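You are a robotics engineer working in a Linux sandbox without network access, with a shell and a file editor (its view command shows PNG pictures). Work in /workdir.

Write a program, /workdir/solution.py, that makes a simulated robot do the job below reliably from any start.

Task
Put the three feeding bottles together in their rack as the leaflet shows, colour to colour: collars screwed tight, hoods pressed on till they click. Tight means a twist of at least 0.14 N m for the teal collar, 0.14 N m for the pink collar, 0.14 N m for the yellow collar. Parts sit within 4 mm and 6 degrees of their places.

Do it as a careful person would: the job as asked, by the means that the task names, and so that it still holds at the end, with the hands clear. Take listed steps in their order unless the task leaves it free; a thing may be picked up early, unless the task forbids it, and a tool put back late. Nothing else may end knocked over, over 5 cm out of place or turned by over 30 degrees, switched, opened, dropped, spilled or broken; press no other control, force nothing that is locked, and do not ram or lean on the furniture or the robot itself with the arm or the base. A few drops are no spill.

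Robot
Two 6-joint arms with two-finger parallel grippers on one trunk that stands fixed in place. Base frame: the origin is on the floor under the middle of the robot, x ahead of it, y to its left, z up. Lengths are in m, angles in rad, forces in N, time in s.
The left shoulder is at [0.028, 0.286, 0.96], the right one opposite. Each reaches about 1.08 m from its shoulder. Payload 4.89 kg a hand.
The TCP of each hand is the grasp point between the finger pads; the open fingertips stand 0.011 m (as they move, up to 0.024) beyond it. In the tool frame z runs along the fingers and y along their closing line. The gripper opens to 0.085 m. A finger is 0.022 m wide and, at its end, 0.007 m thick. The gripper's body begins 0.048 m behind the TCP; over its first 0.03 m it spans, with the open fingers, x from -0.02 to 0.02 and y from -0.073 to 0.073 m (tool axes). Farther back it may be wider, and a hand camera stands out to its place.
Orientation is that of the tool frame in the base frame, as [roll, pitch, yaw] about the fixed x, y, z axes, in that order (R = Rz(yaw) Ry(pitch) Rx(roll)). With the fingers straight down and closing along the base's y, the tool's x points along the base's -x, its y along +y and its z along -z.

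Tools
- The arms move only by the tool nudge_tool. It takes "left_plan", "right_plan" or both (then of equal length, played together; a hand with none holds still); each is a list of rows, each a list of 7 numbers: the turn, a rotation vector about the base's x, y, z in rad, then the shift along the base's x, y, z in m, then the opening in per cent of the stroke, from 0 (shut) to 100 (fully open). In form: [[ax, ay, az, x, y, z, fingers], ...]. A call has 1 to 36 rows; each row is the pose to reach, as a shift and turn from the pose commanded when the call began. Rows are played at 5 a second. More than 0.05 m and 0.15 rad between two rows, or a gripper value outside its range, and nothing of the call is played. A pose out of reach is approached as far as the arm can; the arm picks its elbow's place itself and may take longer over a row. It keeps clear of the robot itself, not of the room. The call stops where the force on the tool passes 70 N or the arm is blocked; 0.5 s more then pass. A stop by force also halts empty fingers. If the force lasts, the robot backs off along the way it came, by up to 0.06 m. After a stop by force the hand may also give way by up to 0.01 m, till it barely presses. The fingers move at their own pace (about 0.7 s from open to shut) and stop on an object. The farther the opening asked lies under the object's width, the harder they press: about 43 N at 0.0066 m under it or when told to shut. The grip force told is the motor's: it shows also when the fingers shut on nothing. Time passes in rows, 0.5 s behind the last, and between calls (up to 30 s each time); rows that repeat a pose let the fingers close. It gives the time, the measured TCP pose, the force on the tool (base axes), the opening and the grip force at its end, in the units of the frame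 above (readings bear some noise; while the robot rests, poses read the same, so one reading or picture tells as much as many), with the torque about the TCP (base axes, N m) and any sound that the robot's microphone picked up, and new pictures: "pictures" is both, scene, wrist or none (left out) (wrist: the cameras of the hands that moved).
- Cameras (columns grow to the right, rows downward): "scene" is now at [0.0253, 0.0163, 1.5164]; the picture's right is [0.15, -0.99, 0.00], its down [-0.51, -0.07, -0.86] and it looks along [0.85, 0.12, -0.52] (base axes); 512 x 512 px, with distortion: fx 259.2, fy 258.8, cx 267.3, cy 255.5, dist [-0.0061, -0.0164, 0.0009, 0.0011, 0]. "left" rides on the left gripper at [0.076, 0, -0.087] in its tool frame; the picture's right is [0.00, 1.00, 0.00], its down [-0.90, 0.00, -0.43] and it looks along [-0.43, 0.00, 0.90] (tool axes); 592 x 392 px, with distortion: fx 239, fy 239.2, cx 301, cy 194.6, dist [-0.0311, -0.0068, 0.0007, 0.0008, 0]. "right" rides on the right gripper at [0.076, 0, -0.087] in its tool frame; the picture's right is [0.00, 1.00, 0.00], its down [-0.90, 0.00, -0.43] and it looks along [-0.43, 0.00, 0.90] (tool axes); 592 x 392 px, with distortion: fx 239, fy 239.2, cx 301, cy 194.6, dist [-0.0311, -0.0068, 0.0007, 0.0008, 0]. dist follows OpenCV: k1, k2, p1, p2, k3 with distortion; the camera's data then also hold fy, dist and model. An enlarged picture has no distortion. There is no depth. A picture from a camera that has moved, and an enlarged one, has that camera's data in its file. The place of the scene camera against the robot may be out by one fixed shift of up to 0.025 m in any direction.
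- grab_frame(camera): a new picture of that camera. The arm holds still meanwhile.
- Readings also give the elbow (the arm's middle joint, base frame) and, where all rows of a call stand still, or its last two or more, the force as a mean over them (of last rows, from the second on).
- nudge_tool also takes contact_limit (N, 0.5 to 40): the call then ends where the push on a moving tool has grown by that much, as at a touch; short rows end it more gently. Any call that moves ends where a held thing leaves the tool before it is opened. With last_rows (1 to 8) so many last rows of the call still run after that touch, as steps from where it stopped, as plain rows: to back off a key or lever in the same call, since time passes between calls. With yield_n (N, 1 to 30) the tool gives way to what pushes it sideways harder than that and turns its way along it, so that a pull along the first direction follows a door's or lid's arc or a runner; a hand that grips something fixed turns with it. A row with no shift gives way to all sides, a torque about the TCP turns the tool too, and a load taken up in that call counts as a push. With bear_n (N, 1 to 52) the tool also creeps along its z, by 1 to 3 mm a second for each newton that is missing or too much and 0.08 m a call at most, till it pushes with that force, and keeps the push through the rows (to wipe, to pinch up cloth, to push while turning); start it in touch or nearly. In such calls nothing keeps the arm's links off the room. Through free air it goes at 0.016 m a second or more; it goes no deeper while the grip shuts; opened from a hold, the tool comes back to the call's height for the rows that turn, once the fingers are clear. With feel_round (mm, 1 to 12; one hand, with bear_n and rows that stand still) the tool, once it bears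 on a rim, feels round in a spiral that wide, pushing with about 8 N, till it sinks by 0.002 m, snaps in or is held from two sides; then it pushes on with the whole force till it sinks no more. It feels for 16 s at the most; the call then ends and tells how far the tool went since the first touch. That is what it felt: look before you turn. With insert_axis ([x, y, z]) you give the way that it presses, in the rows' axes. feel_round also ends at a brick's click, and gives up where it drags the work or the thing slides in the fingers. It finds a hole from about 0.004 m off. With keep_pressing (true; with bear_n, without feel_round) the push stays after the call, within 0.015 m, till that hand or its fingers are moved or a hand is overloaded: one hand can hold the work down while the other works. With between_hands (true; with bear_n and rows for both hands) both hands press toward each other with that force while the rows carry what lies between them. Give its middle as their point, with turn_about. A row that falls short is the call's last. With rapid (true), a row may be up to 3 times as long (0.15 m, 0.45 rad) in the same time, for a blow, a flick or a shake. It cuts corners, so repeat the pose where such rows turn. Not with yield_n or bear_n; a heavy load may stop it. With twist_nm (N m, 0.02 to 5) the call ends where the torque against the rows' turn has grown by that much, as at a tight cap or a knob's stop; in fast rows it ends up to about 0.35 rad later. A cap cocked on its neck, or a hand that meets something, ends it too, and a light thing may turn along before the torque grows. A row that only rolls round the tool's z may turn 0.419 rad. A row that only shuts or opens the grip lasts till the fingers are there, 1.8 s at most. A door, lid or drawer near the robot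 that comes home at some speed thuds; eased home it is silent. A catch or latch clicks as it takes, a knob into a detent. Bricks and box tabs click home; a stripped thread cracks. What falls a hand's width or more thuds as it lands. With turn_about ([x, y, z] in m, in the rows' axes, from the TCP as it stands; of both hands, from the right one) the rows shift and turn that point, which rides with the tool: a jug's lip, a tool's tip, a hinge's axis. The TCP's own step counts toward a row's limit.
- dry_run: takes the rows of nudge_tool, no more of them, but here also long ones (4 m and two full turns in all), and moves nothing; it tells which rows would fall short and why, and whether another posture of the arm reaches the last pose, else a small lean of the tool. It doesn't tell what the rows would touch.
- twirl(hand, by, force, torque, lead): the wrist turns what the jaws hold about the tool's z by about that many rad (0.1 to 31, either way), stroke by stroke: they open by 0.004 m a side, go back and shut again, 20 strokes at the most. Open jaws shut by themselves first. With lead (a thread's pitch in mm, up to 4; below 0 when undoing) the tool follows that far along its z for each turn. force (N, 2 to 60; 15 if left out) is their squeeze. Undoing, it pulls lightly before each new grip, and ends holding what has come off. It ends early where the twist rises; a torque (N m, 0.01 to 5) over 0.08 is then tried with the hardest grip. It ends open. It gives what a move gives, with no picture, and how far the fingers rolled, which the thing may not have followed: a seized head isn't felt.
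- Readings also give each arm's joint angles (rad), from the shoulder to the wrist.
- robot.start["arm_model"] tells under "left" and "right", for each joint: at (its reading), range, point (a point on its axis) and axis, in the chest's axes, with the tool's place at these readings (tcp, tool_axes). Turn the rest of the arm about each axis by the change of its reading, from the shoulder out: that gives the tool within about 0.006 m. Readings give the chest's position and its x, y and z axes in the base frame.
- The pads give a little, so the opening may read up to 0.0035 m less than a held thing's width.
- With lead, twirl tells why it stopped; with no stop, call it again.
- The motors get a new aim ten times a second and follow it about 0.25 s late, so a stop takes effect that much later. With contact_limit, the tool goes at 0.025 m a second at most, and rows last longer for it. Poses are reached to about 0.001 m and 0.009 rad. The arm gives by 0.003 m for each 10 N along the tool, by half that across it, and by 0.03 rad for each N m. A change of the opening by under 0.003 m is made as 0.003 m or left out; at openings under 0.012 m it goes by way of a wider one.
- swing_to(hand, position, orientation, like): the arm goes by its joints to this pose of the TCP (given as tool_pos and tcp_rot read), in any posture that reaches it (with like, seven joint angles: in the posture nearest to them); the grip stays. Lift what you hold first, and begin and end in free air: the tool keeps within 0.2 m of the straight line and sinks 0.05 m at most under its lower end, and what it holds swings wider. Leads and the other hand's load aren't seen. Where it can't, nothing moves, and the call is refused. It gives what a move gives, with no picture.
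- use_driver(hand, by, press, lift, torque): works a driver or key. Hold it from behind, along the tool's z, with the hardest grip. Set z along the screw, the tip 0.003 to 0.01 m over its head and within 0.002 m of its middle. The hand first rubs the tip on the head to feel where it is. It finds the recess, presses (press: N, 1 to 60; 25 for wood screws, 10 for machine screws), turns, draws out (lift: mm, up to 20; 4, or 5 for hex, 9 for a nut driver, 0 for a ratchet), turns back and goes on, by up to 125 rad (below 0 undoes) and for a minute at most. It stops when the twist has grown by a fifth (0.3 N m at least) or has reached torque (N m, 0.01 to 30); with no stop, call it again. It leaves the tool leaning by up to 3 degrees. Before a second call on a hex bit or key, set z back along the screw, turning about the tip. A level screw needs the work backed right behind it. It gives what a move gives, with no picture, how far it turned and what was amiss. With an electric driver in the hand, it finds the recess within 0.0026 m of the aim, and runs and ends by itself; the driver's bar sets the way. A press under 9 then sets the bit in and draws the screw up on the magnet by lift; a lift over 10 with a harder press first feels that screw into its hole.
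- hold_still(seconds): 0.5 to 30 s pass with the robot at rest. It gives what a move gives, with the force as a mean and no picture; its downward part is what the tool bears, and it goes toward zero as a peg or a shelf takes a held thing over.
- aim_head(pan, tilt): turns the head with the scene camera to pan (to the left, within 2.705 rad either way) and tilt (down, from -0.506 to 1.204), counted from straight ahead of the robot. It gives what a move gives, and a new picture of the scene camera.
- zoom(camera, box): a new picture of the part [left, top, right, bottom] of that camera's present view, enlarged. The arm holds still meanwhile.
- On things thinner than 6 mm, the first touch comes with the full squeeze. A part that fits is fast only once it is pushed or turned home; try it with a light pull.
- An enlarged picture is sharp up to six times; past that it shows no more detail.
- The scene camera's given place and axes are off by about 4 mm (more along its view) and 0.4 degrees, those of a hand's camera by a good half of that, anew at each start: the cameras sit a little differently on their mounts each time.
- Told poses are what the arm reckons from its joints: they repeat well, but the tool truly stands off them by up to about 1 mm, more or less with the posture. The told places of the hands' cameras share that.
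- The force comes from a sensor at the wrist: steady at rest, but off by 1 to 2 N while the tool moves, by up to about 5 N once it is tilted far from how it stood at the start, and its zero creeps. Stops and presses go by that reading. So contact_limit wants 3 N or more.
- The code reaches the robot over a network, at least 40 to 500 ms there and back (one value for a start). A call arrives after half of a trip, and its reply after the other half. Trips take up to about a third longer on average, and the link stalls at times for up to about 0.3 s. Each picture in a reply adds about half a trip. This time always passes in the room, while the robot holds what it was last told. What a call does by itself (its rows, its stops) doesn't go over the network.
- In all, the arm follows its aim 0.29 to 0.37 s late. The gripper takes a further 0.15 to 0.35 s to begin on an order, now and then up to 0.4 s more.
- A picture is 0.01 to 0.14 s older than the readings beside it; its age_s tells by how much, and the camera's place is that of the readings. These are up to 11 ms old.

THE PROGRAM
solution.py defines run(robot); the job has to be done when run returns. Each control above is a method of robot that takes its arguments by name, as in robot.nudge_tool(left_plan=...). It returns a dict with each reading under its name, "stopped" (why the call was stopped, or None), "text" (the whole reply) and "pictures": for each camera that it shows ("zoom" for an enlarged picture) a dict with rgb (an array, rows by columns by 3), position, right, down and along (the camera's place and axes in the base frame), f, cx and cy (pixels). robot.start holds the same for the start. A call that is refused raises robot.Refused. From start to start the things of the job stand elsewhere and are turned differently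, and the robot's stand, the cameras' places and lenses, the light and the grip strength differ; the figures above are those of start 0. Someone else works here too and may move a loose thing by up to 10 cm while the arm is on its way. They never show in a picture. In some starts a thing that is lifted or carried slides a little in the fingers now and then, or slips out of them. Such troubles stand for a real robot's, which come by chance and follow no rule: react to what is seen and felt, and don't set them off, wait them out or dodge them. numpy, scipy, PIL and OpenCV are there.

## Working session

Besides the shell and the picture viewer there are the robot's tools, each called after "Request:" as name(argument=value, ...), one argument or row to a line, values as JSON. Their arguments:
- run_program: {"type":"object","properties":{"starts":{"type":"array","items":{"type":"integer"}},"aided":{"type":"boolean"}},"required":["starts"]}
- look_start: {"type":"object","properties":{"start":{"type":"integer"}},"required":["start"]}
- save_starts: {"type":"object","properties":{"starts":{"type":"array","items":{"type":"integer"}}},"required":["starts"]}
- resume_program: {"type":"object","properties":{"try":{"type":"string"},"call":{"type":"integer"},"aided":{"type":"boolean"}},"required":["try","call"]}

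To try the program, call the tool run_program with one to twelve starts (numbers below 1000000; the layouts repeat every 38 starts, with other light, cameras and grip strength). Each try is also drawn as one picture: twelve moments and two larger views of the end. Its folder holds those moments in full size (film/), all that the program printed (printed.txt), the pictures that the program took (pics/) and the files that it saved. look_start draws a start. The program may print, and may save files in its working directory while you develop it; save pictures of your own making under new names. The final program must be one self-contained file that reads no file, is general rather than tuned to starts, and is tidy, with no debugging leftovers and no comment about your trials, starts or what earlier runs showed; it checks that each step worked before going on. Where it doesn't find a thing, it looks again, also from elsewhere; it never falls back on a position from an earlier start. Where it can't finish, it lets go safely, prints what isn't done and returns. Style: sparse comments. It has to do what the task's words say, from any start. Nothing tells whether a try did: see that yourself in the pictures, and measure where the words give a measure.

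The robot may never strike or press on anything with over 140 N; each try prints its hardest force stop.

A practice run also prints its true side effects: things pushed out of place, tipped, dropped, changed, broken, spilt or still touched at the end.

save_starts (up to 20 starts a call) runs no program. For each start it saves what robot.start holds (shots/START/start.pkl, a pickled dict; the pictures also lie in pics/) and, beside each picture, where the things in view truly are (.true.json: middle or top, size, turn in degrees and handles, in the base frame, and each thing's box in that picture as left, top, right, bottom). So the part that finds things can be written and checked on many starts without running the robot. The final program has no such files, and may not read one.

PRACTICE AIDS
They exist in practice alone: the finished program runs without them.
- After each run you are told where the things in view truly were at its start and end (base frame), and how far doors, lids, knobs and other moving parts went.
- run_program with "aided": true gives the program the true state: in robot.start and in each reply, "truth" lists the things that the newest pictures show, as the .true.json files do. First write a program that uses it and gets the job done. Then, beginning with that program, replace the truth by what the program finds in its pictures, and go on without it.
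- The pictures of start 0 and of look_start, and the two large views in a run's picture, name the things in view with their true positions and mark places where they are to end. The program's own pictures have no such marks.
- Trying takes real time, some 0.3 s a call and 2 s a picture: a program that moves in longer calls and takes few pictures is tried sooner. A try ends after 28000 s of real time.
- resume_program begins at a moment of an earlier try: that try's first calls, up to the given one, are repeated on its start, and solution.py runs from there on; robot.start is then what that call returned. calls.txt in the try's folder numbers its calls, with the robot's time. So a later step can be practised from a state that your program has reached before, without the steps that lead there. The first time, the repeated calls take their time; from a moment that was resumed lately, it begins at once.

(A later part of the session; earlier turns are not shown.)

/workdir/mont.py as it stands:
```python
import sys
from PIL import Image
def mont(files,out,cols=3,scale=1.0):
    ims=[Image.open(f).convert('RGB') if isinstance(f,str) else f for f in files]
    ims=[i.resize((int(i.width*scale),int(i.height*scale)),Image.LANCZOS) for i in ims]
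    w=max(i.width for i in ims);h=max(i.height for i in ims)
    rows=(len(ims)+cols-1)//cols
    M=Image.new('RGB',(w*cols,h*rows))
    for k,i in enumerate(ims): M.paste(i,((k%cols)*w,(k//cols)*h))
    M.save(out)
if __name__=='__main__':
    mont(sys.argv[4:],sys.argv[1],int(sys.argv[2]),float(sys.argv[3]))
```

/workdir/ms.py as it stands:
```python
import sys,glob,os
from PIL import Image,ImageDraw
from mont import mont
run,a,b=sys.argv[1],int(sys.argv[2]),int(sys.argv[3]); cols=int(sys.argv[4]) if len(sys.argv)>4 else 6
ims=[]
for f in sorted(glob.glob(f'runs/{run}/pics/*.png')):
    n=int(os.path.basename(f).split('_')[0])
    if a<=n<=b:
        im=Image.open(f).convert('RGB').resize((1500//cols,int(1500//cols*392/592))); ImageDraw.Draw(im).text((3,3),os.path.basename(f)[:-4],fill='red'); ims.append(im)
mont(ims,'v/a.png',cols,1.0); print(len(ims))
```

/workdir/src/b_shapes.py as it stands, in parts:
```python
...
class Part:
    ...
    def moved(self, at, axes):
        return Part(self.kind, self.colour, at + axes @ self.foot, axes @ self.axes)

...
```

View /workdir/v/vents.png

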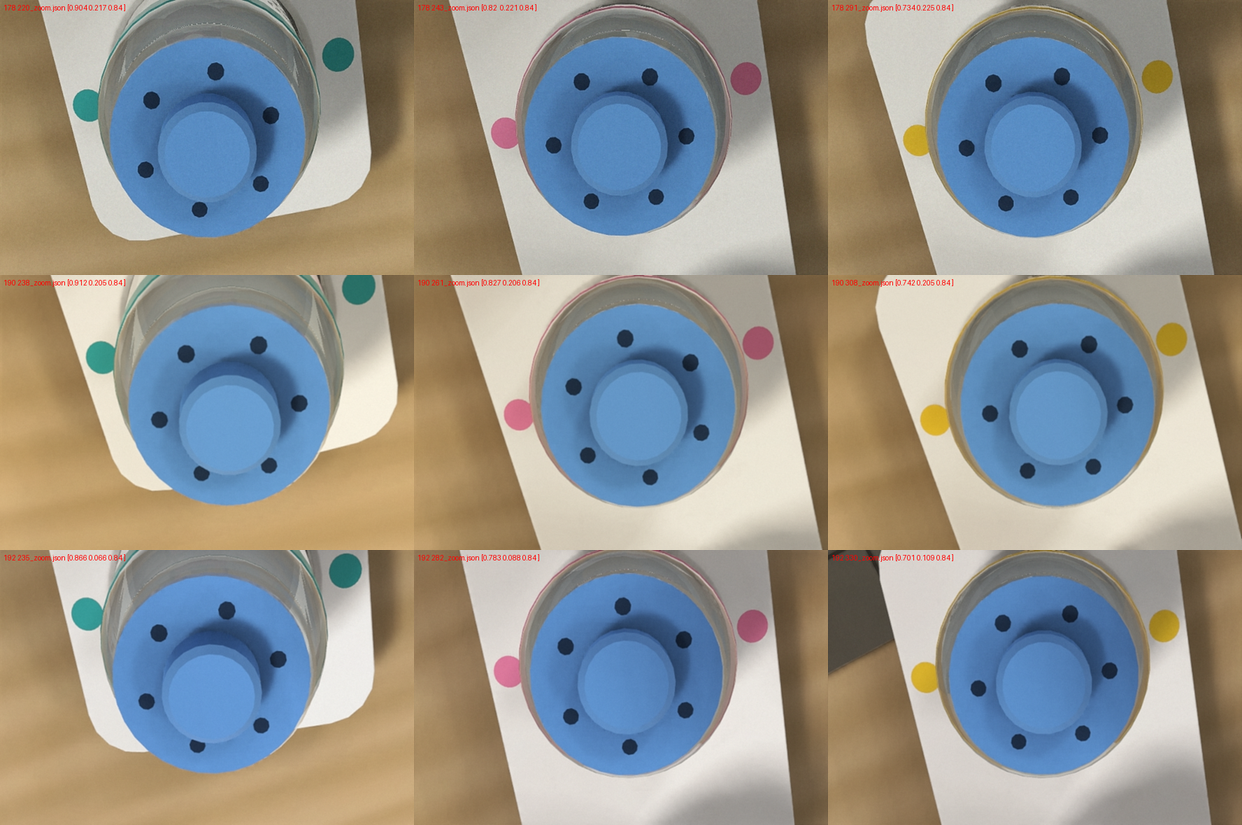

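```bash
cd /workdir && python ms.py 041_start178 650 745 5 && cp v/a.png v/s178.png && python ms.py 041_start172 0 75 6 && cp v/a.png v/s172.png; head -75 runs/041_start172/calls.txt | awk '{printf "%s:%s:%s ", $1,$2,$4}'
```

```text
29
43
1:1.9:nudge_tool 2:4.2:nudge_tool 3:4.4:grab_frame 4:8.3:nudge_tool 5:8.4:zoom 6:11.9:nudge_tool 7:12.0:zoom 8:15.2:nudge_tool 9:18.5:nudge_tool 10:18.6:zoom 11:22.2:nudge_tool 12:22.3:zoom 13:24.7:nudge_tool 14:24.8:grab_frame 15:25.9:zoom 16:26.1:zoom 17:26.4:zoom 18:27.5:zoom 19:27.7:zoom 20:27.9:zoom 21:29.4:zoom 22:29.6:zoom 23:29.9:zoom 24:33.8:nudge_tool 25:36.9:nudge_tool 26:37.0:grab_frame 27:41.2:nudge_tool 28:41.3:zoom 29:44.7:nudge_tool 30:44.8:zoom 31:48.0:nudge_tool 32:51.3:nudge_tool 33:51.5:zoom 34:55.1:nudge_tool 35:55.2:zoom 36:57.6:nudge_tool 37:57.7:grab_frame 38:59.3:zoom 39:59.6:zoom 40:59.9:zoom 41:60.1:zoom 42:61.1:zoom 43:61.4:zoom 44:61.7:zoom 45:64.8:nudge_tool 46:64.9:grab_frame 47:66.5:zoom 48:69.0:nudge_tool 49:75.6:nudge_tool 50:75.7:grab_frame 51:77.7:nudge_tool 52:81.0:nudge_tool 53:84.8:nudge_tool 54:84.9:grab_frame 55:85.9:zoom 56:86.2:zoom 57:86.4:zoom 58:87.3:zoom 59:87.6:zoom 60:87.8:zoom 61:89.0:zoom 62:89.2:zoom 63:89.5:zoom 64:93.4:nudge_tool 65:96.5:nudge_tool 66:96.6:grab_frame 67:98.0:zoom 68:98.4:zoom 69:98.7:zoom 70:98.9:zoom 71:99.7:zoom 72:100.0:zoom 73:100.3:zoom 74:103.6:nudge_tool 75:103.7:grab_frame 
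```

View /workdir/v/s178.png

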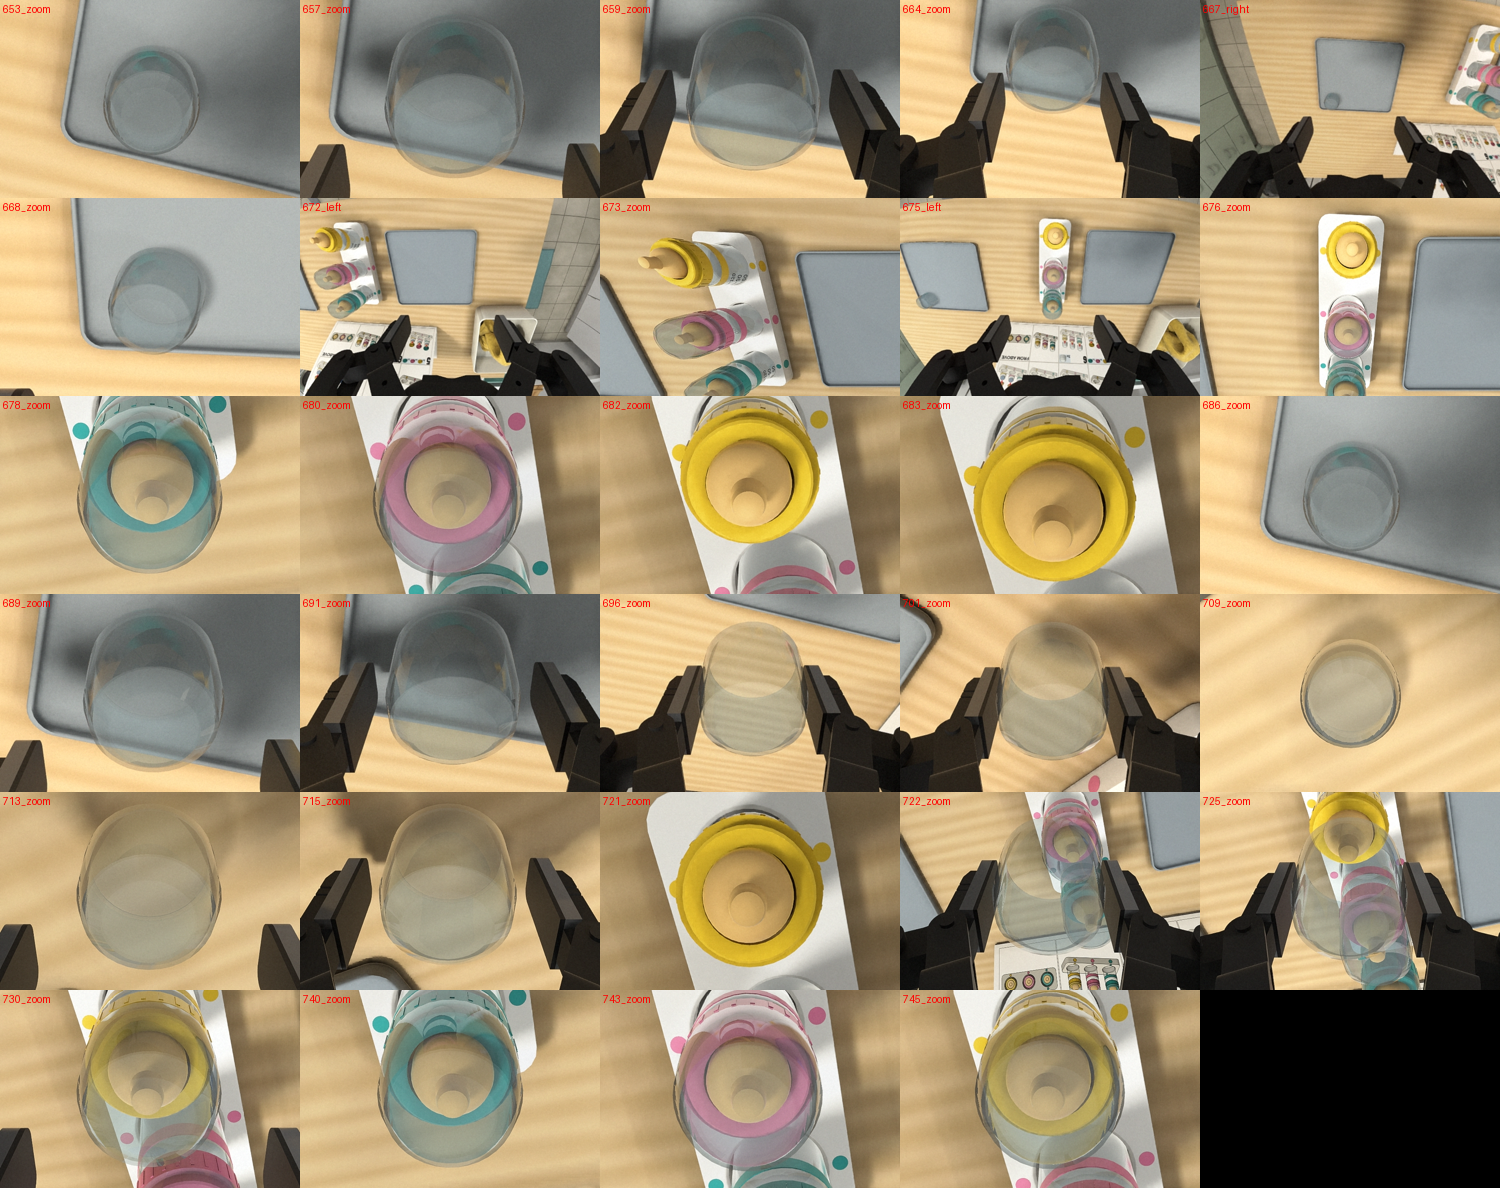

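View /workdir/v/s172.png

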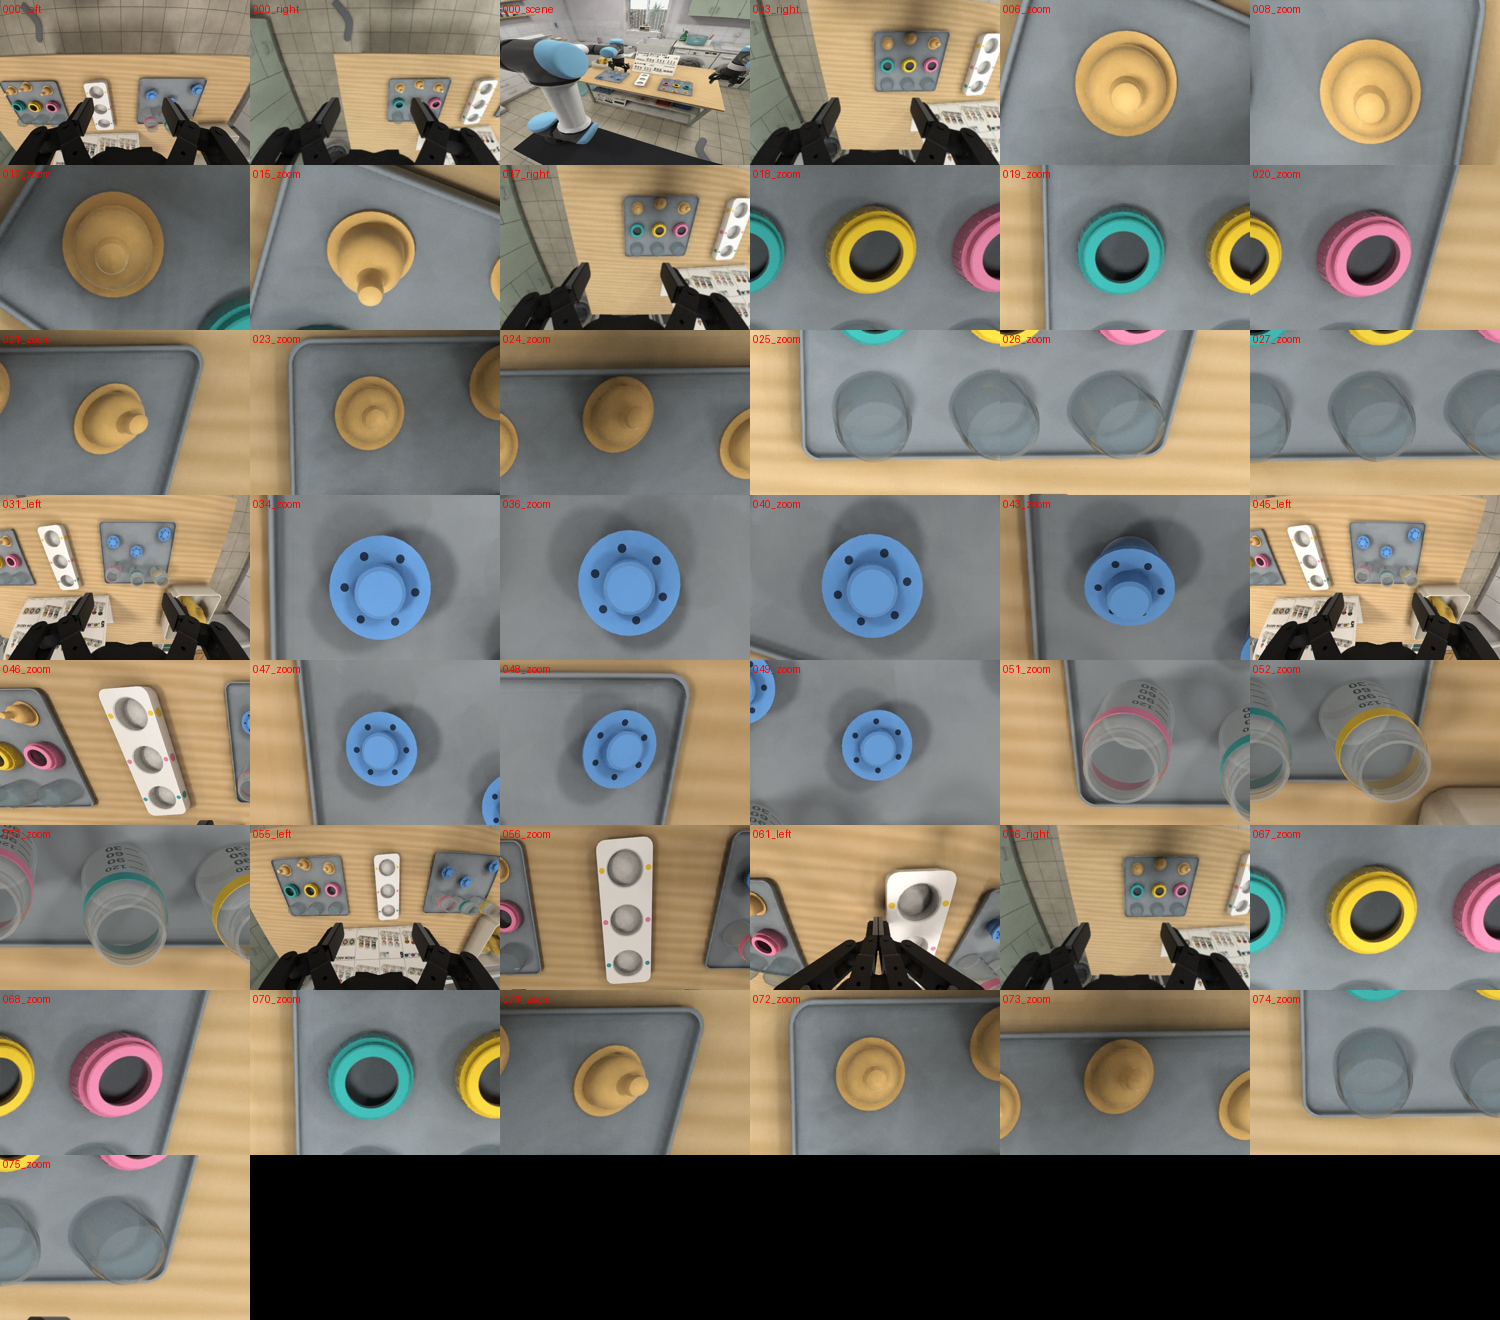

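```bash
cd /workdir && for s in 175 190; do ls runs/041_start$s/pics/*_right.png | xargs -n1 basename | tr '\n' ' '; echo; done
python - <<'E'
import glob,os
from PIL import Image,ImageDraw
from mont import mont
ims=[]
for s in (175,190):
    fs=sorted(glob.glob(f'runs/041_start{s}/pics/*.png'),key=lambda f:int(os.path.basename(f).split('_')[0]))
    idx=[i for i,f in enumerate(fs) if f.endswith('_right.png') and int(os.path.basename(f).split('_')[0])>60][0]
    for f in fs[idx-8:idx+2]:
        im=Image.open(f).convert('RGB').resize((300,199)); ImageDraw.Draw(im).text((3,3),f"{s} "+os.path.basename(f)[:-4],fill='red'); ims.append(im)
mont(ims,'v/moved.png',5,1.0)
E
```

```text
000_right.png 004_right.png 018_right.png 155_right.png 
000_right.png 004_right.png 019_right.png 711_right.png 
```

View /workdir/v/moved.png

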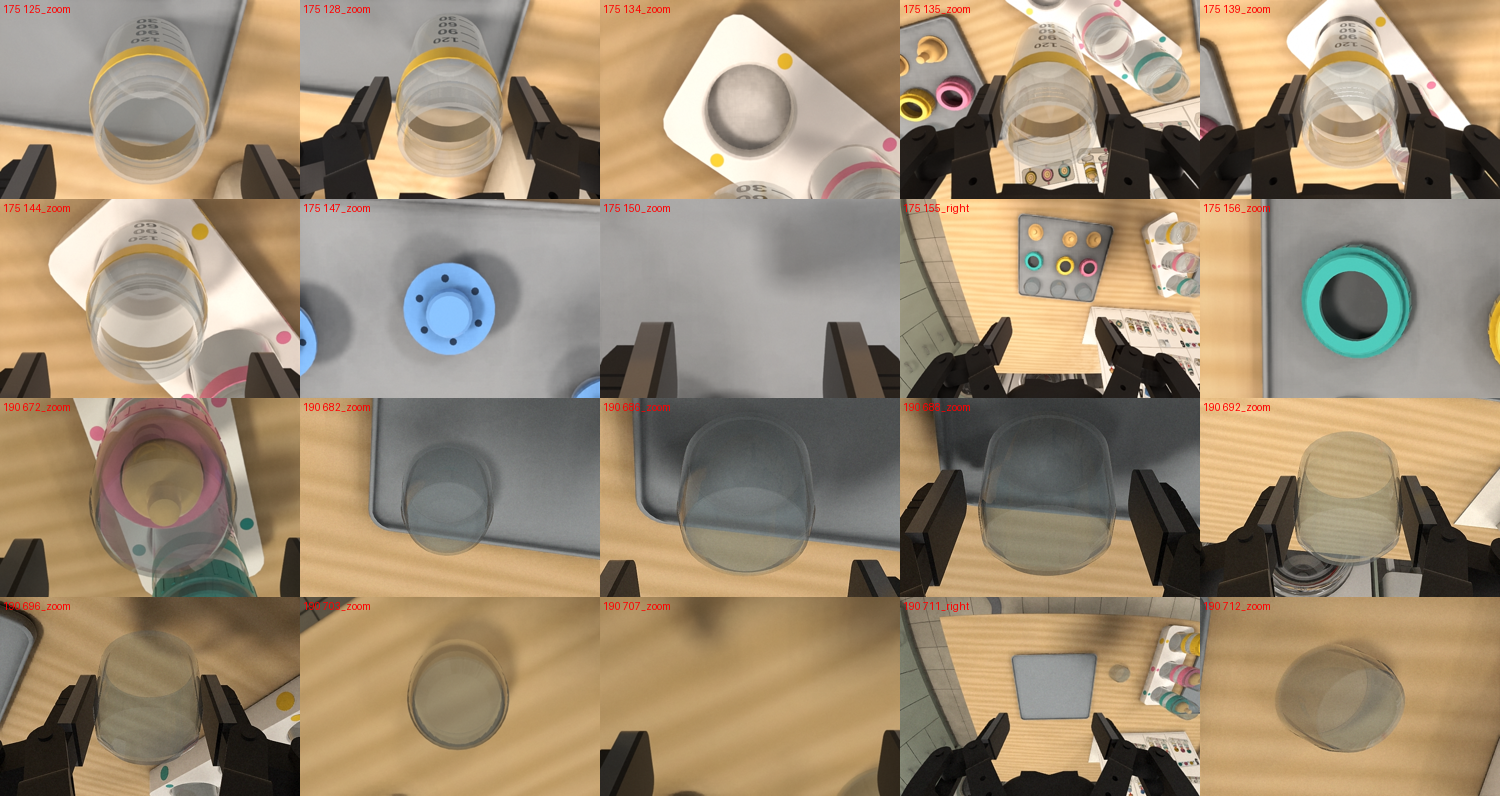

